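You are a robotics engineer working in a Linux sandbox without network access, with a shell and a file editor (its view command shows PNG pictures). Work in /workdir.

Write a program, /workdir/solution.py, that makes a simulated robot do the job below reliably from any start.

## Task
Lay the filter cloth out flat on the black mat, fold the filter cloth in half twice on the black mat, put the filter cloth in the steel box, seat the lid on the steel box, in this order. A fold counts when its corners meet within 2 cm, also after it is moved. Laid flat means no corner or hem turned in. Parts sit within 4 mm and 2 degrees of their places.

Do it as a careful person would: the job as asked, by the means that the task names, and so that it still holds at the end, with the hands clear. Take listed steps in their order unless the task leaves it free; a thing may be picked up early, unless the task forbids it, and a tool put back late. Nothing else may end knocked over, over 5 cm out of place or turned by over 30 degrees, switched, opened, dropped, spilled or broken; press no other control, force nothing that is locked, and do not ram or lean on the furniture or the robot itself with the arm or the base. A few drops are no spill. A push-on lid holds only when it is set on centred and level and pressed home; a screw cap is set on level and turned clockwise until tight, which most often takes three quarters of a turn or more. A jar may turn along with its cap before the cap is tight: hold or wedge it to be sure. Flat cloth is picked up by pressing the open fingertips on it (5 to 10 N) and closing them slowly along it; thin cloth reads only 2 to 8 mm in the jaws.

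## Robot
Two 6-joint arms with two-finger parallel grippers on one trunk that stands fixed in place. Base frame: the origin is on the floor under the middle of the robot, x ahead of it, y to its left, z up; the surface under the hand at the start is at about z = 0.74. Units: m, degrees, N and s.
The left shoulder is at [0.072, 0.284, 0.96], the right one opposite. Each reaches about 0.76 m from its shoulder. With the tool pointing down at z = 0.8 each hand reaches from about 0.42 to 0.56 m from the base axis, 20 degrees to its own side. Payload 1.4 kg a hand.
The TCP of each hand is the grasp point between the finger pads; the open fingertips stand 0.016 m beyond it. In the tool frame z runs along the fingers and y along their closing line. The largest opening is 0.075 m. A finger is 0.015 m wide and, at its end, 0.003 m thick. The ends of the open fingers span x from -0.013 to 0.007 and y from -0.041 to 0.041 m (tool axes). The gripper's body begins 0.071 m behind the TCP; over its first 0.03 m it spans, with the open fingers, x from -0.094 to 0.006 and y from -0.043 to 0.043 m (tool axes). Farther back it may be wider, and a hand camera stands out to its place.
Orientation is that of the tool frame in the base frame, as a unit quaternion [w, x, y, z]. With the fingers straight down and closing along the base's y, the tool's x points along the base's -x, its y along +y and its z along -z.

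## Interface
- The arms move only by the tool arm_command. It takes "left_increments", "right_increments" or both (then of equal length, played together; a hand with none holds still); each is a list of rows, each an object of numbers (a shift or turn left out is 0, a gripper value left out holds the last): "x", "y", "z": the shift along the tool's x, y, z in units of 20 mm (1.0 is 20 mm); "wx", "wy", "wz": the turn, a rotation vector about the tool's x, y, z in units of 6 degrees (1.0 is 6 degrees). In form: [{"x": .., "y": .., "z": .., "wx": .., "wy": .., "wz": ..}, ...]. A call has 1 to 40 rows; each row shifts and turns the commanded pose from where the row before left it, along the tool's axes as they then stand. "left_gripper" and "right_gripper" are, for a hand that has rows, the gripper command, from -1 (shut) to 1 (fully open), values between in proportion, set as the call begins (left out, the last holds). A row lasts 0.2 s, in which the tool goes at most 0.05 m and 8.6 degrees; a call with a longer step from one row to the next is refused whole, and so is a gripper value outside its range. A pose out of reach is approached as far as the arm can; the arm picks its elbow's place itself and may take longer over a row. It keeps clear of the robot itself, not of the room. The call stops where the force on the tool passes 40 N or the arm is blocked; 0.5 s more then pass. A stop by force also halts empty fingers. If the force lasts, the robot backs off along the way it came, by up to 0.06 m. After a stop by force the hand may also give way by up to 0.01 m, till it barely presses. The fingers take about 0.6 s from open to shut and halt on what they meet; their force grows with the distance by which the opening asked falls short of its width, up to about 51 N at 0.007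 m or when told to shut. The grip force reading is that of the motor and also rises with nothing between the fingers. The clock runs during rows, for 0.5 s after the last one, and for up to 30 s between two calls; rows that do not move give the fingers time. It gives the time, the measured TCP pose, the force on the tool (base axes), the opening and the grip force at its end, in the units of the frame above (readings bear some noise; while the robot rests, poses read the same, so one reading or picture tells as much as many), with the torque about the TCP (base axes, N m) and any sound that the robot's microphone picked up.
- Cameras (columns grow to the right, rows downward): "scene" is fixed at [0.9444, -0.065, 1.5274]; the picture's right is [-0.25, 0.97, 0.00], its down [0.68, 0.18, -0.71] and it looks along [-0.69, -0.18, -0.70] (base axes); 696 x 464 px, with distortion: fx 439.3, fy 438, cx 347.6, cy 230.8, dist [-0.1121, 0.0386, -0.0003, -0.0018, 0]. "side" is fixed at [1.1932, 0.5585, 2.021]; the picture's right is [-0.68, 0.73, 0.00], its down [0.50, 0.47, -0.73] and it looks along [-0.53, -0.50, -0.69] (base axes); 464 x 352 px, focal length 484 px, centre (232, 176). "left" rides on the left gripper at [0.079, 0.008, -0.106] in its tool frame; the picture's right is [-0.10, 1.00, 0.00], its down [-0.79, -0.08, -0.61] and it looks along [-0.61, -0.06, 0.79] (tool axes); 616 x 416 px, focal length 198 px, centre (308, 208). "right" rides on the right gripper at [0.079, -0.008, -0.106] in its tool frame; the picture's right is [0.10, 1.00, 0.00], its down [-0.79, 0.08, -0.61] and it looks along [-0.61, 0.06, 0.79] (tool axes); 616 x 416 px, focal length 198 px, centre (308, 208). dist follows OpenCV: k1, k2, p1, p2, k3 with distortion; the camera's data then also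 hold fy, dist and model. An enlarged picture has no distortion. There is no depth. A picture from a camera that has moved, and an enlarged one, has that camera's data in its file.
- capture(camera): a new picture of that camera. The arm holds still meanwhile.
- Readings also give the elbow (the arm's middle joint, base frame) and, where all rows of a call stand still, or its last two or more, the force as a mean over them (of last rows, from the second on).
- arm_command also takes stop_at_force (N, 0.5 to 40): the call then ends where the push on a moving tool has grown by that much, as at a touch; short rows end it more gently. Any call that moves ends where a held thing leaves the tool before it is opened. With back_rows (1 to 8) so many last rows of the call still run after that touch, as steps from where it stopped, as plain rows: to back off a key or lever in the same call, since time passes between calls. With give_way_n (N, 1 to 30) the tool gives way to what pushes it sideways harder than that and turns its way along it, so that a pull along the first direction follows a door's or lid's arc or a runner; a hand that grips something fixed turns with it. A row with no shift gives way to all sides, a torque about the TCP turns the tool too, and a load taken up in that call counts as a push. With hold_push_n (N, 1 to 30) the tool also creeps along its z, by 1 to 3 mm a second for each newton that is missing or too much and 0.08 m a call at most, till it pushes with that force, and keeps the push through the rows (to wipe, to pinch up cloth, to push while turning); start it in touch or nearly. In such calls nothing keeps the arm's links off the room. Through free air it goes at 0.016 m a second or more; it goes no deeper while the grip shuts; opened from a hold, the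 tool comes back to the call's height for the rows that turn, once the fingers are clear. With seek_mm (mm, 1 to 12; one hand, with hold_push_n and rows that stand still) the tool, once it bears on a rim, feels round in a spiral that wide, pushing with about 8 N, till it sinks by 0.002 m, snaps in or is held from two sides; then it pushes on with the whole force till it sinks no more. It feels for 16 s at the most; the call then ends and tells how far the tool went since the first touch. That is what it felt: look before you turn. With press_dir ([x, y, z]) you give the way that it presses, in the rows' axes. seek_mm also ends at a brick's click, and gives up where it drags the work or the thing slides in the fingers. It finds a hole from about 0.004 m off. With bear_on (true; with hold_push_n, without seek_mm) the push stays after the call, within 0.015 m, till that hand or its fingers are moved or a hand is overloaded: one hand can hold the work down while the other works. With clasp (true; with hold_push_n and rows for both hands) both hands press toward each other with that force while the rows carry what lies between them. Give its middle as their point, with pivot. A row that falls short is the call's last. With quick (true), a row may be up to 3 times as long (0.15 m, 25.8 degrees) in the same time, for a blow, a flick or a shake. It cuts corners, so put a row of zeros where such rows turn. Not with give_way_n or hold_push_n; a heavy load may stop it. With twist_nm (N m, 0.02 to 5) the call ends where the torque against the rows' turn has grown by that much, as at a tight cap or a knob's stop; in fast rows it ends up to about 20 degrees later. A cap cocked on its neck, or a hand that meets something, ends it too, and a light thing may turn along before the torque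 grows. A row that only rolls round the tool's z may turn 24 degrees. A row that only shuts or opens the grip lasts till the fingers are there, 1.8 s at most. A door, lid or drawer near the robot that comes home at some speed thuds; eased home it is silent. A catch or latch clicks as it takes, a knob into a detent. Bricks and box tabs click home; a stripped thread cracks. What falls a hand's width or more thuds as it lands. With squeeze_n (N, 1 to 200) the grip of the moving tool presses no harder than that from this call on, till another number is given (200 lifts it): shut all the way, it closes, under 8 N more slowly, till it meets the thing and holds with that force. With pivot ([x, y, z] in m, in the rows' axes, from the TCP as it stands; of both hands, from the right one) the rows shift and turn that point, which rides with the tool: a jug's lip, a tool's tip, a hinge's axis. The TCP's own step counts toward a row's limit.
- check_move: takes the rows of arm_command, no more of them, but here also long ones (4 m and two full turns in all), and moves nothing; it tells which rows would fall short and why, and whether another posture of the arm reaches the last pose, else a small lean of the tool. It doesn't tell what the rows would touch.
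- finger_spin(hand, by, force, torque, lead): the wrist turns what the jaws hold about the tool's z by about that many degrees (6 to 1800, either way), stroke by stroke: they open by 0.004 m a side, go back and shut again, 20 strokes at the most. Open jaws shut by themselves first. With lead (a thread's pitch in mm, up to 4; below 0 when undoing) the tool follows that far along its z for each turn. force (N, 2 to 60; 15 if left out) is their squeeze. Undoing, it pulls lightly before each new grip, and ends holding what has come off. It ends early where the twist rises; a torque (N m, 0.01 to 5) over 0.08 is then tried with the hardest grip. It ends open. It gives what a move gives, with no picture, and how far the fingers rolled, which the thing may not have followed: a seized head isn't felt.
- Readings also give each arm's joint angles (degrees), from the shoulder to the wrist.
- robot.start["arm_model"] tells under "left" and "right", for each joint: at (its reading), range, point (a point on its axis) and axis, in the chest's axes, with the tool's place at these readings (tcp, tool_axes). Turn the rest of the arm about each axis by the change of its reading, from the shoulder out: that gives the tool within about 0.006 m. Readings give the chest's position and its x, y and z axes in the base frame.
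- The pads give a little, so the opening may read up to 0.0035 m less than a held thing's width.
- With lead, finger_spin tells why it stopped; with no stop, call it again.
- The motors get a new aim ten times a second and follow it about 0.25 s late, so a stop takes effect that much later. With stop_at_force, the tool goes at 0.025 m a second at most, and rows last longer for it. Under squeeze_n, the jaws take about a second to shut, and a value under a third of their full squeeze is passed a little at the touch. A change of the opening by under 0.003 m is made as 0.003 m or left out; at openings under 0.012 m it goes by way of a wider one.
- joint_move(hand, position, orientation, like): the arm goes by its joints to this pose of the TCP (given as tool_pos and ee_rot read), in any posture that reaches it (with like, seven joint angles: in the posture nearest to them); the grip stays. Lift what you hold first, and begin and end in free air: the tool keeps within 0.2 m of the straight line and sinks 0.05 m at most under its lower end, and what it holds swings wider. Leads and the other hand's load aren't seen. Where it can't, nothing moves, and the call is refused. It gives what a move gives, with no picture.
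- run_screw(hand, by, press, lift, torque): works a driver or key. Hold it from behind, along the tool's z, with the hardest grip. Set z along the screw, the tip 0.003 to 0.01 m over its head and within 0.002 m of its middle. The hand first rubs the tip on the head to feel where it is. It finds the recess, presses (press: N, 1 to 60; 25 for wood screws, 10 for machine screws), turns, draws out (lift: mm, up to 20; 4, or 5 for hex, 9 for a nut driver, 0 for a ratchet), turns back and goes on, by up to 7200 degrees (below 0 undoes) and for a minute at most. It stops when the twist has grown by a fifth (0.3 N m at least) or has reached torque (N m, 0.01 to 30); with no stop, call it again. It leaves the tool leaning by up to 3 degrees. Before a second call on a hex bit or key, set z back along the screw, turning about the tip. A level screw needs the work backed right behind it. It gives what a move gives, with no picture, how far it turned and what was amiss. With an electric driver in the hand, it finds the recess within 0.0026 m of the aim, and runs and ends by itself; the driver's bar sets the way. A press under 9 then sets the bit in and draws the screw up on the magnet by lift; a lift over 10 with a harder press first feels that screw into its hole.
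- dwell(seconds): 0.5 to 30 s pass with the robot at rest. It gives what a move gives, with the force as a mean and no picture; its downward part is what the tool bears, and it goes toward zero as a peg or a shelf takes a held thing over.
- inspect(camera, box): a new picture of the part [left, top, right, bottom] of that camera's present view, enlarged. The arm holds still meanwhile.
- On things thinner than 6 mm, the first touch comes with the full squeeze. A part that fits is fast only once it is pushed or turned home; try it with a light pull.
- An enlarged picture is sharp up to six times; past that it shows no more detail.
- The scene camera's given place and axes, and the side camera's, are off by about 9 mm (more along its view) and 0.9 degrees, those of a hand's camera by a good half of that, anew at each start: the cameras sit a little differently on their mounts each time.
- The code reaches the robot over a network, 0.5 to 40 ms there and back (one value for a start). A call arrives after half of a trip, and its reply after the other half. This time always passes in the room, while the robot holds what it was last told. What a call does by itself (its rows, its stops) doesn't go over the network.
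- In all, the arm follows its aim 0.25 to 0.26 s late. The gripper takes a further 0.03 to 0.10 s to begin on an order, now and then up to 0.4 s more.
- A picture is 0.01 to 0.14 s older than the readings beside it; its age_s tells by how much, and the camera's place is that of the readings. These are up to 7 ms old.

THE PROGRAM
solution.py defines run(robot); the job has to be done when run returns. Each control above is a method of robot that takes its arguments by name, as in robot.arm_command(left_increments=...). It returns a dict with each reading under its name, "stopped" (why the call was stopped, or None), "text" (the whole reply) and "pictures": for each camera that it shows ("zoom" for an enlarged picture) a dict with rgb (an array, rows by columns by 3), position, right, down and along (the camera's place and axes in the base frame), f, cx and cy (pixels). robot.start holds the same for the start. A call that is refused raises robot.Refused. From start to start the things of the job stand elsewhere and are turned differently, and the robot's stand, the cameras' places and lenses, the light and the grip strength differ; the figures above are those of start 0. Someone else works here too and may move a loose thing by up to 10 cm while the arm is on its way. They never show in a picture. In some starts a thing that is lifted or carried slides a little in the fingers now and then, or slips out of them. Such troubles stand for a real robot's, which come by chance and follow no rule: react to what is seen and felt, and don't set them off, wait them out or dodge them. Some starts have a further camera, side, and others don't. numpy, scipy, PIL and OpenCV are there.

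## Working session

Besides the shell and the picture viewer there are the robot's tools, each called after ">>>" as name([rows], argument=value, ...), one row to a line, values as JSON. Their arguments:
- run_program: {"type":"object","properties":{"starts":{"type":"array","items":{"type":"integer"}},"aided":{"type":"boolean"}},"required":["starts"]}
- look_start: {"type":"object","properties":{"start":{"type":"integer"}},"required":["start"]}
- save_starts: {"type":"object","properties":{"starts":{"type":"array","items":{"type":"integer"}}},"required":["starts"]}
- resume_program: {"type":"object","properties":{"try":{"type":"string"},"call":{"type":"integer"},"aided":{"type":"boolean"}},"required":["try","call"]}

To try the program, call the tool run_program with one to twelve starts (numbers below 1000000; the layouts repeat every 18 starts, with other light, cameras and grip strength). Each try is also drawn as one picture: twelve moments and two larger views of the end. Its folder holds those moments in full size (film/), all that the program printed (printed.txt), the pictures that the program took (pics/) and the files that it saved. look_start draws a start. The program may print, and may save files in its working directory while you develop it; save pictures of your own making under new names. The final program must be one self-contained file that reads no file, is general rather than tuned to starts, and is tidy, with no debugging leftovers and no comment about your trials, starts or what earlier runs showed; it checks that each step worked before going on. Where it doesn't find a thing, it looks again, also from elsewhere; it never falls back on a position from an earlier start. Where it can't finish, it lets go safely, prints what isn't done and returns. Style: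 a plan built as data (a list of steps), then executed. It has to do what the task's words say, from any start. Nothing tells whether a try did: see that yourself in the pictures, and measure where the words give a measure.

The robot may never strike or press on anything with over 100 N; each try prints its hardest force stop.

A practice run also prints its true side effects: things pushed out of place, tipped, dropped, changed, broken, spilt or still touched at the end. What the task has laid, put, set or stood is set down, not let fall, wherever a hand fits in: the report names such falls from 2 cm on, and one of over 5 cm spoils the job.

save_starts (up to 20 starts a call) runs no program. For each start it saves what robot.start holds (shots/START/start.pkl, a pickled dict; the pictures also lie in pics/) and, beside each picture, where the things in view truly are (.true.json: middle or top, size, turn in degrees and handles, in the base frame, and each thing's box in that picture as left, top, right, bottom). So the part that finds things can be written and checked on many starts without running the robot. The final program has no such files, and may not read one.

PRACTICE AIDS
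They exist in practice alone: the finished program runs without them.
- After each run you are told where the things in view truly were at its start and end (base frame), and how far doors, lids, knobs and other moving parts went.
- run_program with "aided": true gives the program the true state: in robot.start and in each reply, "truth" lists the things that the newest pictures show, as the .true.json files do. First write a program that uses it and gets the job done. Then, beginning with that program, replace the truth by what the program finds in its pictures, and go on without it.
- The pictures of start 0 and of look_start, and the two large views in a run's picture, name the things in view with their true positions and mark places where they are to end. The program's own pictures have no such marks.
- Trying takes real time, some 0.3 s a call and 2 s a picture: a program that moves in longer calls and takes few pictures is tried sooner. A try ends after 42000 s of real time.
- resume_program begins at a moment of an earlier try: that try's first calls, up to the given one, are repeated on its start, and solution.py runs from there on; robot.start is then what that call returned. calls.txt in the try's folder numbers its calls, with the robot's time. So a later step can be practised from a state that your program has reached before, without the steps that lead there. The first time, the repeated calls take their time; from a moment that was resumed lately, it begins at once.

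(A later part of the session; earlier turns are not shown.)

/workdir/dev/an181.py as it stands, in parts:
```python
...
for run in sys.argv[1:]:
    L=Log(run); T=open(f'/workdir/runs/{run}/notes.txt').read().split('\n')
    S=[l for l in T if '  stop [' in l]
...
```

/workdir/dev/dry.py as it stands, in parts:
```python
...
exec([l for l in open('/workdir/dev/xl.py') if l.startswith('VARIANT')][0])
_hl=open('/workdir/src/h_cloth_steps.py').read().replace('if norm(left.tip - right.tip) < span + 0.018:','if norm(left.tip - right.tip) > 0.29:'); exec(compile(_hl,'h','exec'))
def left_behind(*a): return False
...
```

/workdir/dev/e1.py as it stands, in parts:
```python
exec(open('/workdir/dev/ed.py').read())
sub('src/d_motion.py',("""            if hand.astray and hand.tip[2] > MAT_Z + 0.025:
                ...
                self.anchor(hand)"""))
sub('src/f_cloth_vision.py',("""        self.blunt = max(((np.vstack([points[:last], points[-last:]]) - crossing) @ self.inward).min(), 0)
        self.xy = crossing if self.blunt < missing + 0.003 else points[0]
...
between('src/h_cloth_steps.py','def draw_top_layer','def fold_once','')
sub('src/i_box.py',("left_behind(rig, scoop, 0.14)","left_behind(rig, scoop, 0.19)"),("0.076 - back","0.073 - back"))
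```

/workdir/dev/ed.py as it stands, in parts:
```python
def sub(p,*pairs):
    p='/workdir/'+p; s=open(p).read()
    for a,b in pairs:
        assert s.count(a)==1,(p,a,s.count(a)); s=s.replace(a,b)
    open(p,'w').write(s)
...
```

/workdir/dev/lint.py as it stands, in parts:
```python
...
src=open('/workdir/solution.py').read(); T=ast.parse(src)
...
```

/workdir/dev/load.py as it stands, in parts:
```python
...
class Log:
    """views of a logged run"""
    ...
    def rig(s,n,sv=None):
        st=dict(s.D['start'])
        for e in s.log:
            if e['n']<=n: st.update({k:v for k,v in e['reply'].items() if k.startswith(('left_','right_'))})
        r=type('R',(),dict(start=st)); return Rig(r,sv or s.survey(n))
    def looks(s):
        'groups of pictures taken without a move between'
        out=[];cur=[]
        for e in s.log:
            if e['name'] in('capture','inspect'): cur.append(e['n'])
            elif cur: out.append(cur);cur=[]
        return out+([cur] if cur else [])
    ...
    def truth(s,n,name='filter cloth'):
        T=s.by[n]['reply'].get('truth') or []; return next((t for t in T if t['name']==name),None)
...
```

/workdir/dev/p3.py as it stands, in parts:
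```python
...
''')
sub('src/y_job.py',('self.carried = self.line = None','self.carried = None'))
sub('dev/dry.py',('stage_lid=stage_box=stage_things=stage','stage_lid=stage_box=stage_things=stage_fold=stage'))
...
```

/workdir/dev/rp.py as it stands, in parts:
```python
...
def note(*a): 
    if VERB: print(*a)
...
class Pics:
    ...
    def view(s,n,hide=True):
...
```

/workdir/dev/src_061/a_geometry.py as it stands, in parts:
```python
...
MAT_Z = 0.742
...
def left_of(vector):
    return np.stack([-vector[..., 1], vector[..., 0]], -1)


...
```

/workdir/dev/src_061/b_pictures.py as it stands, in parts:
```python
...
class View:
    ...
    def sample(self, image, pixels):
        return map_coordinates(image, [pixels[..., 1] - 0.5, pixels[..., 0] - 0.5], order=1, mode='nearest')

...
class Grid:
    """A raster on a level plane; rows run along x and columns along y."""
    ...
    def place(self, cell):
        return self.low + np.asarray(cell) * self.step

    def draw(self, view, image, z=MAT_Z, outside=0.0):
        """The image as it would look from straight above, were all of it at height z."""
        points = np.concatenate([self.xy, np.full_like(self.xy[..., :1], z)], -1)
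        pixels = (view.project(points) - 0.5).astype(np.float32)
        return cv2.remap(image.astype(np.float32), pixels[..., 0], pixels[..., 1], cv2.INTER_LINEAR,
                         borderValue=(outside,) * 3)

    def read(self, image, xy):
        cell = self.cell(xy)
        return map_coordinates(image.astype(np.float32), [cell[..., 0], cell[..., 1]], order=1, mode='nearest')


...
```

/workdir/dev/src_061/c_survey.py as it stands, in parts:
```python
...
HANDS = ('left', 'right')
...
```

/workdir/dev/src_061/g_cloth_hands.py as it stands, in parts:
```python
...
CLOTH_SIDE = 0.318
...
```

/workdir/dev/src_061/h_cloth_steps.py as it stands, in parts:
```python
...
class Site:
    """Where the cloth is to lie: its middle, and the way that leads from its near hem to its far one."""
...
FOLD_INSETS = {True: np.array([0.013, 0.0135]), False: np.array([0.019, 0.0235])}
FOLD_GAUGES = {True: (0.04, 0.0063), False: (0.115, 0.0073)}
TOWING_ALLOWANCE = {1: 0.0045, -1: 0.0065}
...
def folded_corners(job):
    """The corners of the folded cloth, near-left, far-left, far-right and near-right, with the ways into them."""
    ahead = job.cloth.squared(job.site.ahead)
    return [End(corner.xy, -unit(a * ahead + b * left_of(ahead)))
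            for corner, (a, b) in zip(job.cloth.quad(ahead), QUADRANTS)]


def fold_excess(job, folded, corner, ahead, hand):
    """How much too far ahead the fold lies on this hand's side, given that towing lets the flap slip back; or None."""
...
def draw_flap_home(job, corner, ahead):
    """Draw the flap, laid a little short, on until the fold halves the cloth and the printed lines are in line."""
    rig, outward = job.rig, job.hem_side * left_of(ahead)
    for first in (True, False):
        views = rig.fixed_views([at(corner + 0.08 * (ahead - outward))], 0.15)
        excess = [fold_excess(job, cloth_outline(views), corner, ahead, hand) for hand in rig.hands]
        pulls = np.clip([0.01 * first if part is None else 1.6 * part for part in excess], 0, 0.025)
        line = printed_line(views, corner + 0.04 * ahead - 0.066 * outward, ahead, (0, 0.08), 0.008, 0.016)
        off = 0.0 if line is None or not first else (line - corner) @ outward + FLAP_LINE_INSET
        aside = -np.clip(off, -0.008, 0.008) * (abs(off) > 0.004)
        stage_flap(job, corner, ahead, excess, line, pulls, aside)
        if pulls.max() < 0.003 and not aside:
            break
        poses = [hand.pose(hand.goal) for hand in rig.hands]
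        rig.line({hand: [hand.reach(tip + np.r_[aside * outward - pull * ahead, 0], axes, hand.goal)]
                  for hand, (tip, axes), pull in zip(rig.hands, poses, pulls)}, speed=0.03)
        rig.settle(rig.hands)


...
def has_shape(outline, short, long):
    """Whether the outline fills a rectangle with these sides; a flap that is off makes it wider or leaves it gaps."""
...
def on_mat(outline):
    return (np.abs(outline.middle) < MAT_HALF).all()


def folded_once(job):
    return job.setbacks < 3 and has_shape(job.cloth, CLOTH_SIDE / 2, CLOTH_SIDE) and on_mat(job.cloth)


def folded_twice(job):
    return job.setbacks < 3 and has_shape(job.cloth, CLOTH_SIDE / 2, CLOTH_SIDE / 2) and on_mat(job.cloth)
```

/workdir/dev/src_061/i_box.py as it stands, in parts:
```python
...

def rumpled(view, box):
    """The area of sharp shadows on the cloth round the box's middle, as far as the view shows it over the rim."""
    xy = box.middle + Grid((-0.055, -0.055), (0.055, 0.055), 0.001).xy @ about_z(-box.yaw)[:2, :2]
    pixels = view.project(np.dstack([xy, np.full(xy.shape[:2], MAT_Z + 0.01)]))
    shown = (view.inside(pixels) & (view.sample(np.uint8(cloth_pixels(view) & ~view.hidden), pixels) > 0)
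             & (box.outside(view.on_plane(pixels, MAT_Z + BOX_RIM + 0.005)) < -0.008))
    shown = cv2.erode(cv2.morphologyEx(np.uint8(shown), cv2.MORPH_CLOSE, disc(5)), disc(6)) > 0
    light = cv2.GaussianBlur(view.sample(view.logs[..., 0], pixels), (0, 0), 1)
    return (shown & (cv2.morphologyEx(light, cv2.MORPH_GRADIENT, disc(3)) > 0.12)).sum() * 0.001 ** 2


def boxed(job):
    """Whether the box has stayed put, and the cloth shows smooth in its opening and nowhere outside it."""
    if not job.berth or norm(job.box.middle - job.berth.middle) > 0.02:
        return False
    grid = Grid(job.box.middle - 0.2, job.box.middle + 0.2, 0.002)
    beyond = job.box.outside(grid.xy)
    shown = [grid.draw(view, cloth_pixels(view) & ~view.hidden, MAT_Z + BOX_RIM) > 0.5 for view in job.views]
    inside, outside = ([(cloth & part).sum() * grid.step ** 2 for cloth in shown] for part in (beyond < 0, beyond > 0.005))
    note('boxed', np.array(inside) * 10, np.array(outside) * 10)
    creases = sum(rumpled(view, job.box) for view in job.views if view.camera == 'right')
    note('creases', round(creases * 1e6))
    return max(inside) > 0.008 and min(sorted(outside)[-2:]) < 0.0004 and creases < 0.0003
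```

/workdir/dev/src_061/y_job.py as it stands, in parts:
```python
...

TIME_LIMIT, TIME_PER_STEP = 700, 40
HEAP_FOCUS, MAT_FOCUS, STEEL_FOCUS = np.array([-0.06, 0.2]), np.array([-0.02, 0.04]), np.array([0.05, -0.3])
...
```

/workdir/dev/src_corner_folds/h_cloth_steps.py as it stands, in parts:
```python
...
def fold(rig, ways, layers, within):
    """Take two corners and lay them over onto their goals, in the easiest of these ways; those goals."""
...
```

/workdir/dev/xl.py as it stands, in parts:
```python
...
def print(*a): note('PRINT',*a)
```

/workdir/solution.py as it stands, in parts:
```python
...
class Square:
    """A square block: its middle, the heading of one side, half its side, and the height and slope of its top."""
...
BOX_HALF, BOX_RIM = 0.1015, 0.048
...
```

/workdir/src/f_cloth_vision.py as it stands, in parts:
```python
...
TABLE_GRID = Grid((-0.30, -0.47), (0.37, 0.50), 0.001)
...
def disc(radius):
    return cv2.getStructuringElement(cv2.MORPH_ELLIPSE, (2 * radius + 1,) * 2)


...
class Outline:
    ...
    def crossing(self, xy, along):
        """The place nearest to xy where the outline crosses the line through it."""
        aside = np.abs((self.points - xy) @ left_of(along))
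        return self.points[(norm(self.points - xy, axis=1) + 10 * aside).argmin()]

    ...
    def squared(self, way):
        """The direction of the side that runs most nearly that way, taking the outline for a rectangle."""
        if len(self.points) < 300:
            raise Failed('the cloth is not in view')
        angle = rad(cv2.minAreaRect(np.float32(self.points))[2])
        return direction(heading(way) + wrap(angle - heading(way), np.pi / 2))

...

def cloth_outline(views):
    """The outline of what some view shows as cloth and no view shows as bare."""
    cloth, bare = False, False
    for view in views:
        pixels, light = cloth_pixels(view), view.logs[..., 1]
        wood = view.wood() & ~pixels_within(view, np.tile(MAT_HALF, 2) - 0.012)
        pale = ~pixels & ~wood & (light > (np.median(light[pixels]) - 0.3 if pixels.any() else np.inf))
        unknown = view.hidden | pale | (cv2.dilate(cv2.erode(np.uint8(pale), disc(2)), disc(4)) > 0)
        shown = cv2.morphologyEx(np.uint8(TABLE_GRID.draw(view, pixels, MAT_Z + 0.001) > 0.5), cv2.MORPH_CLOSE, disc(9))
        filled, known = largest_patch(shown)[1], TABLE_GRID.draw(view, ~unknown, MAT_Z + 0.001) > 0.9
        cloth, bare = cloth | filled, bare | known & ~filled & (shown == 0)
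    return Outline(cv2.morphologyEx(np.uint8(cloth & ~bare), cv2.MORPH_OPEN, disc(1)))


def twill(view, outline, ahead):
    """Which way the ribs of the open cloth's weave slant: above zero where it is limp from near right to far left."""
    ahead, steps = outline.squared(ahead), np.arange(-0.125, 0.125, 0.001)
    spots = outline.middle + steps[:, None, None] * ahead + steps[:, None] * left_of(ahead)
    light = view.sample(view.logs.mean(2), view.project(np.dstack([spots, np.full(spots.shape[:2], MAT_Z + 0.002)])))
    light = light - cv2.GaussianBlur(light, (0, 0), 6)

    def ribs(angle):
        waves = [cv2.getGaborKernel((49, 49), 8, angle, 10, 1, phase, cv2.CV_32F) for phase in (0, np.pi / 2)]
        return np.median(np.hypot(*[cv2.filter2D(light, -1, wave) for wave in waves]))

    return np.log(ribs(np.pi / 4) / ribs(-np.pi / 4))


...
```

View /workdir/dev/t.png

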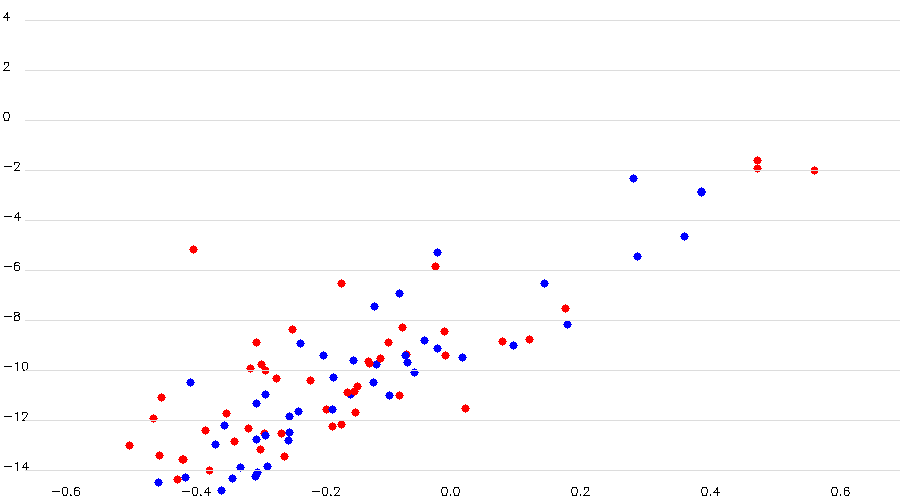

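```bash
cd /workdir; cat > dev/e200.py <<'E'
exec(open('/workdir/dev/ed.py').read())
sub('src/f_cloth_vision.py',
('''def cloth_outline(views):
    """The outline of what some view shows as cloth and no view shows as bare."""
    cloth, bare = False, False''','''def cloth_outline(views, height=0.001):
    """The outline, at this height over the mat, of what some view shows as cloth and no view shows as bare."""
    cloth, bare, z = False, False, MAT_Z + height'''),
('np.uint8(TABLE_GRID.draw(view, pixels, MAT_Z + 0.001) > 0.5)','np.uint8(TABLE_GRID.draw(view, pixels, z) > 0.5)'),
('TABLE_GRID.draw(view, ~unknown, MAT_Z + 0.001) > 0.9','TABLE_GRID.draw(view, ~unknown, z) > 0.9'))
E
python3 dev/e200.py; grep -n -B1 -A3 "def cloth_outline" src/f_cloth_vision.py; grep -n "limp" runs/055_start223/notes.txt runs/056_start245/notes.txt | head
cat > dev/an206.py <<'E'
exec(open('/workdir/dev/rp.py').read())
import re as _re
k0=int(sys.argv[1]); out=[]
def gauge(job,W,corner,ahead,tag,truth,rig):
    r=dict(tag=tag,hem=job.hem_side,truth=truth,s=[(corner+.155*ahead-v.place[:2])@ahead/(v.place[2]-MAT_Z) for v in W])
    for h in (.001,.009,.013,.017):
        o=cloth_outline(W,h); r[h]=[fold_excess(job,o,corner,ahead,hand) for hand in rig.hands[::job.hem_side]]
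    r['own']=[[fold_excess(job,cloth_outline([w],.013),corner,ahead,hand) for hand in rig.hands[::job.hem_side]] for w in W]
    out.append(r)
for run in sorted(glob.glob('/workdir/runs/05[56]_start*'))[k0::2]:
    N=open(run+'/notes.txt').read().split('\n'); G=None
    for l in N:
        m=_re.search(r'hem (-?1) plans',l)
        if m: hs=int(m.group(1))
        if '#### fold the cloth in half again' in l: n0=int(l[1:].split()[0]); job=None
        if ' FLAP' in l and 'excess' in l:
            G=G or Log(os.path.basename(run)); n=int(l[1:].split()[0])
            if job is None:
                L=next(k for k in G.looks() if n0 in k); L=[m for m in L if m<=n0]
                hsn=[m for m in L if G.by[m]['name']=='capture'][-2:]; fs=[m for m in L if G.by[m]['name']=='inspect']; fs=fs[len(fs)//2:]
                V=[v for v in map(G.view,hsn) if v.registered]+[G.view(m) for m in fs]
                job=type('J',(),dict(cloth=cloth_outline(V),site=Site((0,0),0.),hem_side=hs))
                ahead=job.cloth.squared(job.site.ahead); nl,fl,fr,nr=folded_corners(job); corner=(nl if hs>0 else nr).xy
            L=next(k for k in G.looks() if n in k); W=[G.view(m) for m in L if m<=n and G.by[m]['name']=='inspect']
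            t=_re.search(r'FLAP (\[\[.*?\]\])',l)
            gauge(job,W,corner,ahead,f'{run[-3:]}:{n}',np.array(eval(t.group(1))) if t else None,G.rig(n))
pickle.dump(out,open(f'/workdir/dev/gauge{k0}.pkl','wb')); print(len(out))
E
nproc; (time python3 dev/an206.py 0) 2>&1 | tail -5 & (python3 dev/an206.py 1 2>&1 | tail -5); wait
```

```text
149-
150:def cloth_outline(views, height=0.001):
151-    """The outline, at this height over the mat, of what some view shows as cloth and no view shows as bare."""
152-    cloth, bare, z = False, False, MAT_Z + height
153-    for view in views:
runs/055_start223/notes.txt:87:[208 231s]   limp True True hem -1 plans 1
runs/056_start245/notes.txt:78:[198 244s]   limp False False hem 1 plans 1
2
21
22

real	1m7.013s
user	0m51.225s
sys	0m5.014s
```

```bash
cd /workdir; cat > dev/an207.py <<'E'
import pickle,numpy as np
np.set_printoptions(precision=1,suppress=True,linewidth=220)
R=sorted(pickle.load(open('dev/gauge0.pkl','rb'))+pickle.load(open('dev/gauge1.pkl','rb')),key=lambda r:r['tag'])
mm=lambda e:np.array([np.nan if x is None else x*1e3 for x in e])
T=[]
for r in R:
    t=None
    if r['truth'] is not None:
        P=r['truth'].astype(float); o=np.argsort(P[:,2]); t=P[o[2:],0].mean()-P[o[:2],0].mean()
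        T.append((t,r['hem'],*[mm(r[h]) for h in(.001,.009,.013,.017)]))
    print(r['tag'],r['hem'],'s',np.round(r['s'],2).tolist(),'old',mm(r[.001]),'new',mm(r[.013]),'own',[mm(o).round(1).tolist() for o in r['own']],'true',t)
allow={1:4.5,-1:6.5}
for k,h in enumerate((1,9,13,17)):
    res=np.array([x[2+k][0]-allow[x[1]]-x[0]/2 for x in T]); print(h,'res mean',np.nanmean(res).round(2),'sd',np.nanstd(res).round(2),'median',np.nanmedian(res))
d=np.array([mm(r[.013])-mm(r[.001]) for r in R]); print('new-old',np.nanmean(d,0),np.nanmedian(d,0),np.nanstd(d,0))
E
python3 dev/an207.py
```

```text
223:286 -1 s [-0.25] old [11.9  9.3] new [14.5 12.6] own [[14.5, 12.6]] true 14.0
223:290 -1 s [-0.25] old [9.4 5.3] new [12.5  8.8] own [[12.5, 8.8]] true 7.0
224:408 -1 s [-0.27, -0.19] old [4.9 3.9] new [7.9 6.9] own [[7.9, 6.9], [8.1, 6.9]] true 5.0
224:413 -1 s [-0.27, -0.19] old [5.4 5.4] new [8.6 8.7] own [[8.9, 8.9], [8.6, 8.7]] true 4.5
225:280 -1 s [-0.28, -0.33] old [12.3 11.7] new [16.1 15.2] own [[16.2, 15.2], [16.3, 15.5]] true 18.0
225:285 -1 s [-0.28, -0.33] old [10.   4.9] new [13.5  8.6] own [[13.9, 8.8], [13.6, 8.8]] true 10.0
226:263 -1 s [0.25, 0.19] old [6.2 4.4] new [4.1 2.4] own [[4.7, 2.5], [4.1, 2.4]] true 10.0
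227:316 1 s [-0.08, -0.08] old [8.6 5.8] new [9.6 6.8] own [[9.6, 6.8], [10.1, 7.0]] true 16.0
227:320 1 s [-0.08, -0.08] old [4.6 1.7] new [6.6 2.7] own [[6.6, 2.7], [6.9, 2.8]] true 12.0
228:463 -1 s [0.0, -0.04] old [11.7  9.8] new [12.   9.8] own [[12.1, 9.8], [12.7, 9.8]] true 12.0
228:468 -1 s [0.0, -0.04] old [7.7 5.8] new [7.7 5.8] own [[8.1, 5.8], [7.7, 6.8]] true 6.0
229:293 -1 s [-0.18, -0.15] old [12.3 13.1] new [14.1 15.1] own [[14.3, 15.3], [14.2, 15.4]] true 21.0
229:298 -1 s [-0.18, -0.15] old [8.5 3.8] new [11.3  6.8] own [[11.3, 6.8], [11.8, 6.8]] true 15.0
231:198 1 s [-0.33, 0.42] old [ 3.4 -3.7] new [ 4.7 -0.8] own [[5.6, -0.8], [4.7, 2.9]] true 9.5
231:202 1 s [-0.33, 0.42] old [6.4 1.2] new [7.  4.4] own [[9.6, 4.6], [7.0, 6.2]] true 13.5
232:189 1 s [-0.24] old [5.3 3.9] new [9.1 7.8] own [[9.1, 7.8]] true 16.5
232:193 1 s [-0.24] old [4.6 2.8] new [7.3 6.6] own [[7.3, 6.6]] true 16.5
233:550 -1 s [-0.3, -0.1] old [ 7.  12.6] new [11.1 15.6] own [[12.6, 16.6], [11.1, 15.6]] true 3.0
233:555 -1 s [-0.3, -0.1] old [ 5.  12.6] new [10.  15.5] own [[10.7, 16.6], [10.0, 15.5]] true 20.0
235:263 -1 s [-0.21, -0.06] old [12.3  5.8] new [13.6  8.3] own [[14.8, 9.5], [13.6, 8.3]] true 20.5
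235:268 -1 s [-0.21, -0.06] old [10.8  3.8] new [11.8  6.3] own [[13.0, 7.3], [11.8, 6.3]] true 12.0
236:238 1 s [-0.11, -0.29] old [ 0.8 -2.1] new [5.  0.3] own [[5.0, 0.3], [5.6, 1.8]] true None
237:214 1 s [-0.44, -0.01] old [9.8 9. ] new [10.8 11.7] own [[14.1, 13.7], [10.8, 11.7]] true None
237:219 1 s [-0.44, -0.01] old [-2.8 -0.3] new [0.8 1.7] own [[2.8, 4.7], [0.8, 1.7]] true None
238:183 1 s [-0.09, 0.05] old [7.5 5.4] new [7.5 5.9] own [[8.3, 6.2], [7.5, 6.0]] true None
238:188 1 s [-0.09, 0.05] old [-0.2 -1.2] new [-0.5 -0.8] own [[1.1, -0.7], [-0.5, -0.8]] true None
239:238 1 s [-0.33, -0.27] old [8.8 5.5] new [12.5  9.8] own [[12.9, 10.5], [12.5, 9.9]] true None
239:243 1 s [-0.33, -0.27] old [-3.5 -3.5] new [0.4 0.3] own [[0.8, 1.5], [0.3, 0.4]] true None
240:288 -1 s [0.1, 0.11] old [9.8 7.2] new [9.8 6.3] own [[9.8, 6.3], [9.8, 6.3]] true None
240:291 -1 s [0.1, 0.11] old [1.8 2.3] new [0.8 1.3] own [[0.8, 1.3], [0.8, 1.5]] true None
241:300 -1 s [-0.17, 0.26] old [2.3 2.2] new [3.7 2.5] own [[4.2, 3.3], [3.9, 2.5]] true None
241:305 -1 s [-0.17, 0.26] old [3.3 0.4] new [3.7 0.3] own [[4.2, 1.7], [3.6, 0.3]] true None
242:345 -1 s [-0.33, -0.26] old [3.  0.9] new [6.9 4. ] own [[7.1, 4.9], [6.7, 4.0]] true None
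242:350 -1 s [-0.33, -0.26] old [-0.5 -0.8] new [3.1 2.9] own [[3.5, 2.9], [3.1, 2.9]] true None
243:334 -1 s [-0.06, -0.09] old [8.4 3.9] new [10.5  6. ] own [[10.5, 6.3], [10.5, 6.0]] true None
243:339 -1 s [-0.06, -0.09] old [4.5 1.3] new [6.5 3.3] own [[7.2, 3.3], [6.5, 3.3]] true None
244:180 -1 s [-0.28, 0.37] old [-3.  -1.5] new [-4.8 -3.1] own [[0.2, 1.9], [-4.8, -3.1]] true None
245:261 1 s [0.18, 0.31] old [9.7 7.7] new [6.7 4.7] own [[7.7, 5.4], [6.7, 4.7]] true None
245:266 1 s [0.18, 0.31] old [-0.3 -0.1] new [-2.3 -3.3] own [[-2.3, -2.3], [-2.3, -3.3]] true None
246:185 1 s [-0.19, 0.44] old [  3.2 -12.8] new [5.6 nan] own [[5.6, 5.3], [6.2, 2.2]] true None
246:189 1 s [-0.19, 0.44] old [  2.2 -15.2] new [5.1 nan] own [[5.1, 5.3], [6.0, 4.3]] true None
247:388 -1 s [0.14, -0.12] old [3.5 5.3] new [4.5 5.5] own [[4.5, 5.4], [5.5, 6.3]] true None
247:393 -1 s [0.14, -0.12] old [-2.3  1.2] new [-1.5  1.3] own [[-1.6, 1.3], [-0.5, 2.3]] true None
1 res mean -4.16 sd 2.69 median -4.097986373540119
9 res mean -2.64 sd 2.74 median -2.9216277395370103
13 res mean -2.02 sd 2.84 median -2.6936978363702746
17 res mean -1.69 sd 3.29 median -2.236828705234906
new-old [1.7 1.6] [1.9 2.4] [1.9 2. ]
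```

```bash
cd /workdir; cat > dev/an208.py <<'E'
exec(open('/workdir/dev/rp.py').read())
import re as _re
k0=int(sys.argv[1]); out=[]
def gauge(tag,V,W,hs,truth=None):
    job=type('J',(),dict(cloth=cloth_outline(V),site=Site((0,0),0.),hem_side=hs,rig=type('R',(),dict(hands=[type('H',(),dict(name=n,side=s)) for n,s in(('left',1),('right',-1))]))))
    ahead=job.cloth.squared(job.site.ahead); nl,fl,fr,nr=folded_corners(job); corner=(nl if hs>0 else nr).xy; outw=hs*left_of(ahead)
    F=[w for w in W if w.camera not in HANDS]; f=cloth_outline(W,.004); g=cloth_outline(F,.013); o=cloth_outline(F)
    over=[(job.cloth.crossing(corner-i*outw,ahead)-f.crossing(corner-i*outw,ahead))@ahead*1e3 for i in(.025,.04,.115)]
    ex=lambda oo:[round(1e3*(fold_excess(job,oo,corner,ahead,h) or np.nan),1) for h in job.rig.hands[::hs]]
    s=[round((corner+.155*ahead-v.place[:2])@ahead/(v.place[2]-MAT_Z),2) for v in F]
    t=None
    if truth is not None:
        P=np.c_[(truth[:,:2]/1e3-corner)@np.array([ahead,outw]).T*1e3,truth[:,2]]; t=np.round(P).astype(int).tolist()
    print(tag,'hem',hs,'s',[float(k) for k in s],'over',np.round(over).tolist(),'old',[float(k) for k in ex(o)],'new',[float(k) for k in ex(g)],t,flush=True)
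def look(G,n0):
    L=next(k for k in G.looks() if n0 in k); L=[m for m in L if m<=n0]
    hsn=[m for m in L if G.by[m]['name']=='capture'][-2:]; fs=[m for m in L if G.by[m]['name']=='inspect']; fs=fs[len(fs)//2:]
    return [v for v in map(G.view,hsn) if v.registered]+[G.view(m) for m in fs]
R=[(248,526,557,1),(249,316,348,-1),(250,481,512,1),(251,485,515,-1),(253,221,253,-1),(255,329,374,1),(256,273,303,1),(257,361,419,1),(258,308,342,1),(258,823,855,1),(259,308,340,1)]
for k,n,m,hs in R[k0::2]:
    P=Pics(f'061_start{k}'); gauge(f'{k}',P.look(n),P.look(m),hs)
for run in sorted(glob.glob('/workdir/runs/05[56]_start*'))[k0::2]:
    N=open(run+'/notes.txt').read().split('\n'); on=False
    for l in N:
        m=_re.search(r'hem (-?1) plans',l)
        if m: hs=int(m.group(1))
        if '#### fold the cloth in half again' in l: n0=int(l[1:].split()[0])
        if ' FLAP' in l: on=True
        if on and '== area' in l:
            on=False; G=Log(os.path.basename(run)); t=_re.search(r'(\[\[.*?\]\])',l)
            gauge(run[-3:],look(G,n0),look(G,int(l[1:].split()[0])),hs,np.array(eval(t.group(1)),float) if t else None)
E
grep -n "def side_of" -A3 src/*.py; python3 dev/an208.py 0 > dev/o0.txt 2>&1 & python3 dev/an208.py 1 > dev/o1.txt 2>&1; wait; sort dev/o0.txt dev/o1.txt; for f in runs/055_*/notes.txt; do echo $f $(grep "== area" $f | tail -1 | sed 's/.*top//'); done
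```

```text
src/g_cloth_hands.py:18:def side_of(hand):
src/g_cloth_hands.py-19-    return 1 if hand.name == 'left' else -1
src/g_cloth_hands.py-20-
src/g_cloth_hands.py-21-
223 hem -1 s [-0.25] over [4.0, 5.0, 2.0] old [7.2, 4.3] new [9.7, 7.3] [[7, 1, 2], [0, -1, 1], [7, 5, 9], [-3, 3, 5]]
224 hem -1 s [-0.27, -0.19] over [8.0, 8.0, 1.0] old [4.9, 4.2] new [8.3, 7.6] [[13, 12, 4], [1, -5, 19], [9, 7, 18], [12, 7, 5]]
225 hem -1 s [-0.28, -0.33] over [10.0, 9.0, 3.0] old [3.3, -1.8] new [7.6, 1.5] [[0, 8, 2], [2, 1, 1], [1, 8, 9], [3, 8, 14]]
226 hem -1 s [0.25, 0.19] over [6.0, 6.0, 8.0] old [6.2, 5.1] new [3.7, 2.5] [[3, 3, 2], [1, 0, 1], [2, 4, 8], [-7, 8, 1]]
227 hem 1 s [-0.08, -0.08] over [1.0, 1.0, -2.0] old [7.6, 3.7] new [8.6, 4.7] [[4, 3, 9], [12, 2, 16], [10, 7, 13], [-1, 3, 1]]
228 hem -1 s [0.0, -0.04] over [3.0, 2.0, 1.0] old [9.7, 6.8] new [9.7, 7.3] [[3, 5, 1], [9, -3, 12], [10, -6, 20], [13, -9, 1]]
229 hem -1 s [-0.18, -0.15] over [1.0, -0.0, 5.0] old [9.3, 2.8] new [11.7, 5.8] [[8, 7, 10], [13, 11, 13], [4, -3, 9], [-2, 0, 1]]
231 hem 1 s [-0.33, 0.42] over [0.0, 1.0, -2.0] old [8.6, 7.2] new [7.7, 9.2] [[10, 4, 6], [8, 2, 15], [5, 1, 3], [-1, 2, 3]]
232 hem 1 s [-0.24] over [2.0, 1.0, 1.0] old [7.2, 2.8] new [10.8, 7.4] [[16, 14, 11], [-3, -3, 2], [4, 0, 3], [9, -5, 13]]
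233 hem -1 s [-0.3, -0.1] over [1.0, 0.0, 3.0] old [2.0, 7.6] new [7.0, 10.6] [[8, 3, 11], [11, 3, 16], [4, 6, 10], [-1, 2, 1]]
235 hem -1 s [-0.21, -0.06] over [11.0, 8.0, 1.0] old [7.8, 3.3] new [10.1, 6.3] [[7, 5, 7], [1, -2, 1], [8, -2, 15], [12, -7, 8]]
236 hem 1 s [-0.11, -0.29] over [1.0, 2.0, 1.0] old [2.6, -1.6] new [6.1, 2.4] None
237 hem 1 s [-0.44, -0.01] over [10.0, 9.0, 10.0] old [-2.5, -0.3] new [0.8, 3.7] None
238 hem 1 s [-0.09, 0.05] over [16.0, 16.0, 18.0] old [-0.5, -0.8] new [0.5, -1.0] None
239 hem 1 s [-0.33, -0.27] over [11.0, 12.0, 11.0] old [-4.3, -2.6] new [-1.4, 0.5] None
240 hem -1 s [0.1, 0.11] over [13.0, 12.0, 10.0] old [1.8, 3.3] new [0.8, 1.3] None
241 hem -1 s [-0.17, 0.26] over [6.0, 6.0, 9.0] old [1.3, 0.4] new [2.2, -0.2] None
242 hem -1 s [-0.33, -0.26] over [7.0, 6.0, 1.0] old [0.1, -2.8] new [3.3, -0.1] None
243 hem -1 s [-0.06, -0.09] over [19.0, 19.0, 17.0] old [0.2, -1.3] new [1.3, 0.7] None
244 hem -1 s [-0.28, 0.37] over [9.0, 11.0, 9.0] old [-3.2, -1.5] new [-4.8, -2.8] None
245 hem 1 s [0.18, 0.31] over [16.0, 17.0, 14.0] old [0.4, -0.3] new [-2.3, -3.6] None
246 hem 1 s [-0.19, 0.44] over [3.0, 2.0, -0.0] old [2.5, 3.3] new [4.3, 5.9] None
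247 hem -1 s [0.14, -0.12] over [12.0, 10.0, 8.0] old [0.5, 4.1] new [1.5, 5.3] None
248 hem 1 s [-0.05, -0.24] over [10.0, 9.0, 8.0] old [0.8, -1.1] new [3.6, 2.8] None
249 hem -1 s [0.65, -0.11] over [19.0, 18.0, 8.0] old [-1.1, 1.8] new [0.8, 2.7] None
250 hem 1 s [-0.02, -0.02] over [6.0, 6.0, 6.0] old [2.9, -1.3] new [3.4, -0.3] None
251 hem -1 s [-0.17, -0.21] over [10.0, 9.0, 4.0] old [0.5, -0.1] new [4.4, 1.9] None
253 hem -1 s [-0.07, -0.19] over [18.0, 17.0, 9.0] old [-0.0, -0.4] new [2.0, 1.4] None
255 hem 1 s [-0.05, -0.35] over [0.0, 1.0, 3.0] old [-1.1, 0.3] new [2.9, 5.3] None
256 hem 1 s [-0.35, -0.28] over [9.0, 7.0, 1.0] old [1.3, -14.4] new [5.7, -9.2] None
257 hem 1 s [-0.05, -0.23] over [4.0, 6.0, 6.0] old [-0.5, -3.6] new [2.3, -0.7] None
258 hem 1 s [0.52, 0.49] over [23.0, 24.0, 18.0] old [0.5, 1.7] new [-6.0, -4.4] None
258 hem 1 s [0.55, 0.51] over [17.0, 18.0, 17.0] old [0.2, 1.5] new [-6.7, -5.1] None
259 hem 1 s [-0.2, -0.21] over [11.0, 10.0, 10.0] old [-3.5, -2.4] new [-0.2, 0.4] None
runs/055_start223/notes.txt 0.768 [[-47, -237, 5], [-44, -236, 3], [-58, -234, 11], [-44, -240, 7]] D [4, 5, 6, 13, 16, 16]
runs/055_start224/notes.txt 0.777 [[-45, -246, 9], [-51, -276, 16], [-60, -260, 12], [-46, -250, 9]] D [4, 17, 19, 21, 27, 31]
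runs/055_start225/notes.txt 0.766 [[-35, -247, 5], [-33, -251, 3], [-57, -242, 11], [-49, -251, 16]] D [5, 13, 18, 21, 23, 27]
runs/055_start226/notes.txt 0.790 [[-89, -285, 48], [-80, -283, 47], [-130, -289, 40], [-126, -294, 43]] D [7, 9, 38, 42, 47, 51]
runs/055_start227/notes.txt 0.770 [[-20, -237, 10], [-25, -245, 18], [-14, -250, 14], [-17, -237, 3]] D [8, 12, 13, 15, 17, 19]
runs/055_start228/notes.txt 0.775 [[-31, -245, 4], [-47, -256, 14], [-44, -249, 19], [-33, -245, 3]] D [2, 9, 20, 20, 21, 22]
runs/055_start229/notes.txt 0.763 [[105, -139, 1], [-207, -118, 21], [-204, 188, 9], [108, 178, 11]] D [306, 312, 313, 317, 432, 450]
runs/055_start230/notes.txt 0.754 [[164, -158, 1], [176, 160, 1], [-140, 174, 8], [-149, -140, 12]] D [314, 314, 316, 318, 442, 450]
runs/055_start231/notes.txt 0.764 [[-42, -232, 20], [-46, -233, 16], [-46, -224, 6], [-41, -225, 5]] D [5, 6, 13, 14, 17, 17]
runs/055_start232/notes.txt 0.772 [[-11, -258, 6], [-29, -230, 6], [-31, -236, 6], [-40, -248, 15]] D [6, 17, 23, 30, 32, 33]
runs/055_start233/notes.txt 0.767 [[-37, -264, 14], [-35, -270, 17], [-27, -260, 17], [-24, -254, 3]] D [7, 11, 13, 16, 20, 24]
runs/055_start235/notes.txt 0.769 [[-37, -246, 8], [-35, -249, 3], [-49, -242, 17], [-52, -261, 8]] D [6, 16, 21, 21, 21, 21]
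```

```bash
cd /workdir; cat > dev/e201.py <<'E'
exec(open('/workdir/dev/ed.py').read())
sub('src/f_cloth_vision.py',
('''def twill(view, outline, ahead):''','''def crease_area(light, chosen):
    """The area of sharp shadows in the chosen part of a top view whose cells are a millimetre wide."""
    steep = cv2.morphologyEx(cv2.GaussianBlur(light, (0, 0), 1), cv2.MORPH_GRADIENT, disc(3)) > 0.12
    return (steep & (cv2.erode(np.uint8(chosen), disc(6)) > 0)).sum() * 0.001 ** 2


def twill(view, outline, ahead):'''))
sub('src/i_box.py',
('''    shown = cv2.erode(cv2.morphologyEx(np.uint8(shown), cv2.MORPH_CLOSE, disc(5)), disc(6)) > 0
    light = cv2.GaussianBlur(view.sample(view.logs[..., 0], pixels), (0, 0), 1)
    return (shown & (cv2.morphologyEx(light, cv2.MORPH_GRADIENT, disc(3)) > 0.12)).sum() * 0.001 ** 2
''','''    return crease_area(view.sample(view.logs[..., 0], pixels), cv2.morphologyEx(np.uint8(shown), cv2.MORPH_CLOSE, disc(5)))
'''))
sub('src/h_cloth_steps.py',
('FOLD_GAUGES = {True: (0.04, 0.0063), False: (0.115, 0.0073)}','FOLD_GAUGES = {True: (0.04, 0.005), False: (0.115, 0.006)}\nFOLD_HEIGHT = 0.013'),
('''        excess = [fold_excess(job, cloth_outline(views), corner, ahead, hand) for hand in rig.hands]
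''','''        folded = cloth_outline(views, FOLD_HEIGHT)
        excess = [fold_excess(job, folded, corner, ahead, hand) for hand in rig.hands]
'''),
('''def folded_once(job):''','''def flap_smooth(job):
    """Whether the flap is neither bunched up nor turned back in the half that is next to its fold."""
    grid, z = Grid(job.cloth.middle - 0.1, job.cloth.middle + 0.1, 0.001), MAT_Z + 0.008
    inner = cv2.erode(np.uint8(TABLE_GRID.read(job.cloth.mask, grid.xy) > 0.5), disc(9)) > 0
    half = inner & ((grid.xy - job.cloth.middle) @ job.site.ahead > -0.006)
    areas = [crease_area(grid.draw(view, view.logs[..., 0], z), half & (grid.draw(view, ~view.hidden, z) > 0.9))
             for view in job.views]
    note('flap creases', np.array(areas) * 1e3)
    return np.mean(areas) < 0.00025


def folded_once(job):'''),
('''    return job.setbacks < 3 and has_shape(job.cloth, CLOTH_SIDE / 2, CLOTH_SIDE / 2) and on_mat(job.cloth)''',
'''    return (job.setbacks < 3 and has_shape(job.cloth, CLOTH_SIDE / 2, CLOTH_SIDE / 2) and on_mat(job.cloth)
            and flap_smooth(job))'''))
sub('src/y_job.py',('TIME_LIMIT, TIME_PER_STEP = 700, 40','TIME_LIMIT, TIME_PER_STEP = 1150, 40'))
E
python3 dev/e201.py; cat > dev/an209.py <<'E'
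exec(open('/workdir/dev/rp.py').read())
VERB=True
k0=int(sys.argv[1])
def chk(tag,V):
    job=type('J',(),dict(cloth=cloth_outline(V),views=V,site=Site((0,0),0.),setbacks=0))
    print(tag,folded_twice(job),flush=True)
for k,n in [(248,557),(249,348),(250,512),(251,515),(253,253),(255,374),(256,303),(257,419),(258,342),(259,340),(258,855)][k0::2]:
    chk(f'{k}:{n}',Pics(f'061_start{k}').look(n))
for run,n0 in [('056_start246',199),('056_start236',247),('056_start244',189),('055_start235',283),('055_start232',201),('056_start245',275)][k0::2]:
    G=Log(run); L=next(k for k in G.looks() if n0 in k); L=[m for m in L if m<=n0]
    hsn=[m for m in L if G.by[m]['name']=='capture'][-2:]; fs=[m for m in L if G.by[m]['name']=='inspect']; fs=fs[len(fs)//2:]
    chk(run,[v for v in map(G.view,hsn) if v.registered]+[G.view(m) for m in fs])
E
python3 dev/an209.py 0 > dev/o0.txt 2>&1 & python3 dev/an209.py 1 > dev/o1.txt 2>&1; wait; cat dev/o0.txt dev/o1.txt | paste -sd' ' | sed 's/\(True\|False\) /\1\n/g'
```

```text
shape [0.162 0.163] fill 0.994145801194573 flap creases [0.    0.    0.011 0.   ] 248:557 True
shape [0.163 0.17 ] fill 1.0172857086349432 flap creases [0. 0. 0. 0.] 250:512 True
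shape [0.166 0.168] fill 1.0253154542937384 flap creases [0. 0. 0. 0.] 253:253 True
shape [0.167 0.167] fill 0.9652703611407775 flap creases [0.176 0.798 0.152 0.846] 256:303 False
shape [0.16  0.177] fill 1.045686483920731 258:342 False
shape [0.162 0.173] fill 1.0509077963688145 flap creases [0.    0.    0.014 0.   ] 258:855 True
shape [0.158 0.165] fill 0.9941853565919069 flap creases [1.066 0.229 2.086 0.742] 056_start246 False
shape [0.156 0.16 ] fill 0.961156599818045 flap creases [0.    0.    0.012 0.   ] 056_start244 True
shape [0.163 0.174] fill 1.0195403662829792 flap creases [0.    0.062 0.417] 055_start232 True
shape [0.159 0.166] fill 0.9602468256793638 flap creases [0. 0. 0. 0.] 249:348 True
shape [0.16  0.161] fill 0.9182785491080258 flap creases [0.    0.    0.017 0.   ] 251:515 True
shape [0.155 0.17 ] fill 0.9673272418021438 flap creases [0.   0.   0.01 0.  ] 255:374 True
shape [0.156 0.174] fill 1.0167714884696015 flap creases [0.    0.    0.003 0.   ] 257:419 True
shape [0.161 0.17 ] fill 1.0281634429017839 flap creases [0.    0.    0.003 0.007] 259:340 True
shape [0.159 0.168] fill 0.9963609034452751 flap creases [0. 0. 0. 0.] 056_start236 True
shape [0.157 0.168] fill 0.9619081523673905 flap creases [0.166 0.461 0.638 0.838] 055_start235 False
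shape [0.17  0.174] fill 1.085360547446699 flap creases [0.    0.028 0.001 0.001] 056_start245 True
```

```bash
cd /workdir; cat > dev/an210.py <<'E'
exec(open('/workdir/dev/rp.py').read())
new=rumpled; src=open('/workdir/dev/src_061/i_box.py').read(); exec(src[src.index('def rumpled'):src.index('def boxed')]); old=rumpled
import re as _re
for run in ['056_start245','055_start226','055_start224']:
    G=Log(run); N=open(f'/workdir/runs/{run}/notes.txt').read()
    n=int(_re.findall(r'\[(\d+) \d+s\] #### seat the lid',N)[0]); L=next(k for k in G.looks() if n in k)
    V=[G.view(m) for m in L if G.by[m]['name']=='capture' and G.by[m]['args']['camera']=='right']
    box=Square(np.array([-.1,-.317]),0.,BOX_HALF,BOX_RIM)
    print(run,[(old(v,box),new(v,box)) for v in V])
E
python3 dev/an210.py; python3 dev/build.py final; python3 dev/lint.py; wc -l solution.py; diff dev/final_061.py solution.py; cat dev/dry.py | head -30
```

```text
056_start245 [(np.float64(0.0), np.float64(0.0))]
055_start226 [(np.float64(0.002264), np.float64(0.002264))]
055_start224 [(np.float64(0.00017199999999999998), np.float64(0.00017199999999999998))]
unused local amiss rig
unused local amiss rig
670 briskest = np.interp(path[1:, :, 2:3], rad([40, 70]), rad([6, 13]))  # a stretched arm shakes
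2577 solution.py
951,952c951,952
< def table_pixels(view):
<     """Where the view shows the table top or what lies on it."""
---
> def pixels_within(view, sides):
>     """Where the view shows the table top between these sides, or what lies on it."""
956,957c956,957
<     on_table = (xy @ SIDE_NORMALS[:, :2].T < TABLE_SIDES + [-0.005, 0.03, 0.03, 0]).all(-1)
<     return cv2.resize(np.uint8(on_table), (columns, rows), interpolation=cv2.INTER_NEAREST) > 0
---
>     within = (xy @ SIDE_NORMALS[:, :2].T < sides).all(-1)
>     return cv2.resize(np.uint8(within), (columns, rows), interpolation=cv2.INTER_NEAREST) > 0
965c965
<     usable = table_pixels(view) & (view.rgb[..., 2] < 246)
---
>     usable = pixels_within(view, TABLE_SIDES + [-0.005, 0.03, 0.03, 0]) & (view.rgb[..., 2] < 246)
1078,1080c1078,1080
< def cloth_outline(views):
<     """The outline of what some view shows as cloth and no view shows as bare."""
<     cloth, bare = False, False
---
> def cloth_outline(views, height=0.001):
>     """The outline, at this height over the mat, of what some view shows as cloth and no view shows as bare."""
>     cloth, bare, z = False, False, MAT_Z + height
1083,1086c1083,1087
<         pale = ~pixels & ~view.wood() & (light > (np.median(light[pixels]) - 0.3 if pixels.any() else np.inf))
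<         unknown = view.hidden | (cv2.dilate(cv2.erode(np.uint8(pale), disc(2)), disc(4)) > 0)
<         shown = cv2.morphologyEx(np.uint8(TABLE_GRID.draw(view, pixels, MAT_Z + 0.001) > 0.5), cv2.MORPH_CLOSE, disc(9))
<         filled, known = largest_patch(shown)[1], TABLE_GRID.draw(view, ~unknown, MAT_Z + 0.001) > 0.9
---
>         wood = view.wood() & ~pixels_within(view, np.tile(MAT_HALF, 2) - 0.012)
>         pale = ~pixels & ~wood & (light > (np.median(light[pixels]) - 0.3 if pixels.any() else np.inf))
>         unknown = view.hidden | pale | (cv2.dilate(cv2.erode(np.uint8(pale), disc(2)), disc(4)) > 0)
>         shown = cv2.morphologyEx(np.uint8(TABLE_GRID.draw(view, pixels, z) > 0.5), cv2.MORPH_CLOSE, disc(9))
>         filled, known = largest_patch(shown)[1], TABLE_GRID.draw(view, ~unknown, z) > 0.9
1090a1092,1097
> def crease_area(light, chosen):
>     """The area of sharp shadows in the chosen part of a top view whose cells are a millimetre wide."""
>     steep = cv2.morphologyEx(cv2.GaussianBlur(light, (0, 0), 1), cv2.MORPH_GRADIENT, disc(3)) > 0.12
>     return (steep & (cv2.erode(np.uint8(chosen), disc(6)) > 0)).sum() * 0.001 ** 2
> 
> 
2009c2016,2017
< FOLD_GAUGES = {True: (0.04, 0.0063), False: (0.115, 0.0073)}
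---
> FOLD_GAUGES = {True: (0.04, 0.005), False: (0.115, 0.006)}
> FOLD_HEIGHT = 0.013
2069c2077,2078
<         excess = [fold_excess(job, cloth_outline(views), corner, ahead, hand) for hand in rig.hands]
---
>         folded = cloth_outline(views, FOLD_HEIGHT)
>         excess = [fold_excess(job, folded, corner, ahead, hand) for hand in rig.hands]
2118a2128,2137
> def flap_smooth(job):
>     """Whether the flap is neither bunched up nor turned back in the half that is next to its fold."""
>     grid, z = Grid(job.cloth.middle - 0.1, job.cloth.middle + 0.1, 0.001), MAT_Z + 0.008
>     inner = cv2.erode(np.uint8(TABLE_GRID.read(job.cloth.mask, grid.xy) > 0.5), disc(9)) > 0
>     half = inner & ((grid.xy - job.cloth.middle) @ job.site.ahead > -0.006)
>     areas = [crease_area(grid.draw(view, view.logs[..., 0], z), half & (grid.draw(view, ~view.hidden, z) > 0.9))
>              for view in job.views]
>     return np.mean(areas) < 0.00025
> 
> 
2124c2143,2144
<     return job.setbacks < 3 and has_shape(job.cloth, CLOTH_SIDE / 2, CLOTH_SIDE / 2) and on_mat(job.cloth)
---
>     return (job.setbacks < 3 and has_shape(job.cloth, CLOTH_SIDE / 2, CLOTH_SIDE / 2) and on_mat(job.cloth)
>             and flap_smooth(job))
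2179,2181c2199
<     shown = cv2.erode(cv2.morphologyEx(np.uint8(shown), cv2.MORPH_CLOSE, disc(5)), disc(6)) > 0
<     light = cv2.GaussianBlur(view.sample(view.logs[..., 0], pixels), (0, 0), 1)
<     return (shown & (cv2.morphologyEx(light, cv2.MORPH_GRADIENT, disc(3)) > 0.12)).sum() * 0.001 ** 2
---
>     return crease_area(view.sample(view.logs[..., 0], pixels), cv2.morphologyEx(np.uint8(shown), cv2.MORPH_CLOSE, disc(5)))
2449c2467
< TIME_LIMIT, TIME_PER_STEP = 700, 40
---
> TIME_LIMIT, TIME_PER_STEP = 1150, 40
# dry.py layout.. : kinematic dry run of the cloth steps with scripted outlines
exec(open('/workdir/dev/load.py').read())
VERB='-v' in sys.argv
def note(*a):
    if VERB or a[0] in('  limp','fold plan','box plan','knob tilt','folded'): print('   ',*a)
def stage(*a): pass
stage_flap=stage_drawn=stage_tow=stage_packet=stage_stroke=stage_lid=stage_box=stage_things=stage_fold=stage_scoop=stage_snap=stage
def stage_drag(): return .012
def stage_limpness(job): return 0
def limp_side(job,side): return side<0
exec([l for l in open('/workdir/dev/xl.py') if l.startswith('VARIANT')][0])
_hl=open('/workdir/src/h_cloth_steps.py').read().replace('if norm(left.tip - right.tip) < span + 0.018:','if norm(left.tip - right.tip) > 0.29:'); exec(compile(_hl,'h','exec'))
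def left_behind(*a): return False
def stage_target(b,s): return b.middle
class Kin:
    Refused=RuntimeError
    def __init__(s,start):
        s.start=start; s.t=0; s.least=.008; s.q={h:rad(np.array(start[h+'_joint angles'])[[0,1,3,4,5,6]]-[0,0,0,0,90,0])*JOINT_SIGNS[h] for h in HANDS}; s.c={h:q.copy() for h,q in s.q.items()}; s.w=dict.fromkeys(HANDS,.075); s.rig=None; s.worst={}
    def reply(s):
        r=dict(stopped=None,text='',time_s=s.t)
        for h in HANDS:
            r[h+'_joint angles']=np.insert(np.degrees(s.q[h]*JOINT_SIGNS[h])+[0,0,0,0,90,0],2,0); r[h+'_grip_width']=s.w[h]; r[h+'_wrist_force']=np.zeros(3)
        return r
    def arm_command(s,**k):
        n=len(k.get('left_increments') or k['right_increments']); assert 0<n<=40; s.t+=.2*n+.5
        import inspect; who='/'.join([f.function for f in inspect.stack(0) if f.function not in('arm_command','command','play','line','<module>')][:2])
        for i in range(n):
            for h in HANDS:
                if h+'_increments' in k:
                    row=k[h+'_increments'][i]; tcp,A=chain(s.c[h])[3:]; d=.02*np.array([row[a] for a in 'xyz']); w=rad(6)*np.array([row[a] for a in('wx','wy','wz')]); assert norm(d)<=.05 and norm(w)<=rad(8.6)
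```

```bash
cd /workdir; cp solution.py dev/final_063.py; rm -rf dev/src_063; cp -r src dev/src_063; python3 -c "
import ast,importlib.util as u
s=u.spec_from_file_location('s','solution.py'); m=u.module_from_spec(s); s.loader.exec_module(m); print(m.TIME_LIMIT,m.FOLD_HEIGHT,[p.name for p in m.PLAN])"; rm -rf __pycache__
```

```text
1150 0.013 ['find the box and the lid', 'make room for the cloth', 'spread the cloth out', 'lay its corners flat', 'turn the cloth the right way', 'fold the cloth in half', 'fold the cloth in half again', 'put the cloth in the box', 'seat the lid on the box']
```

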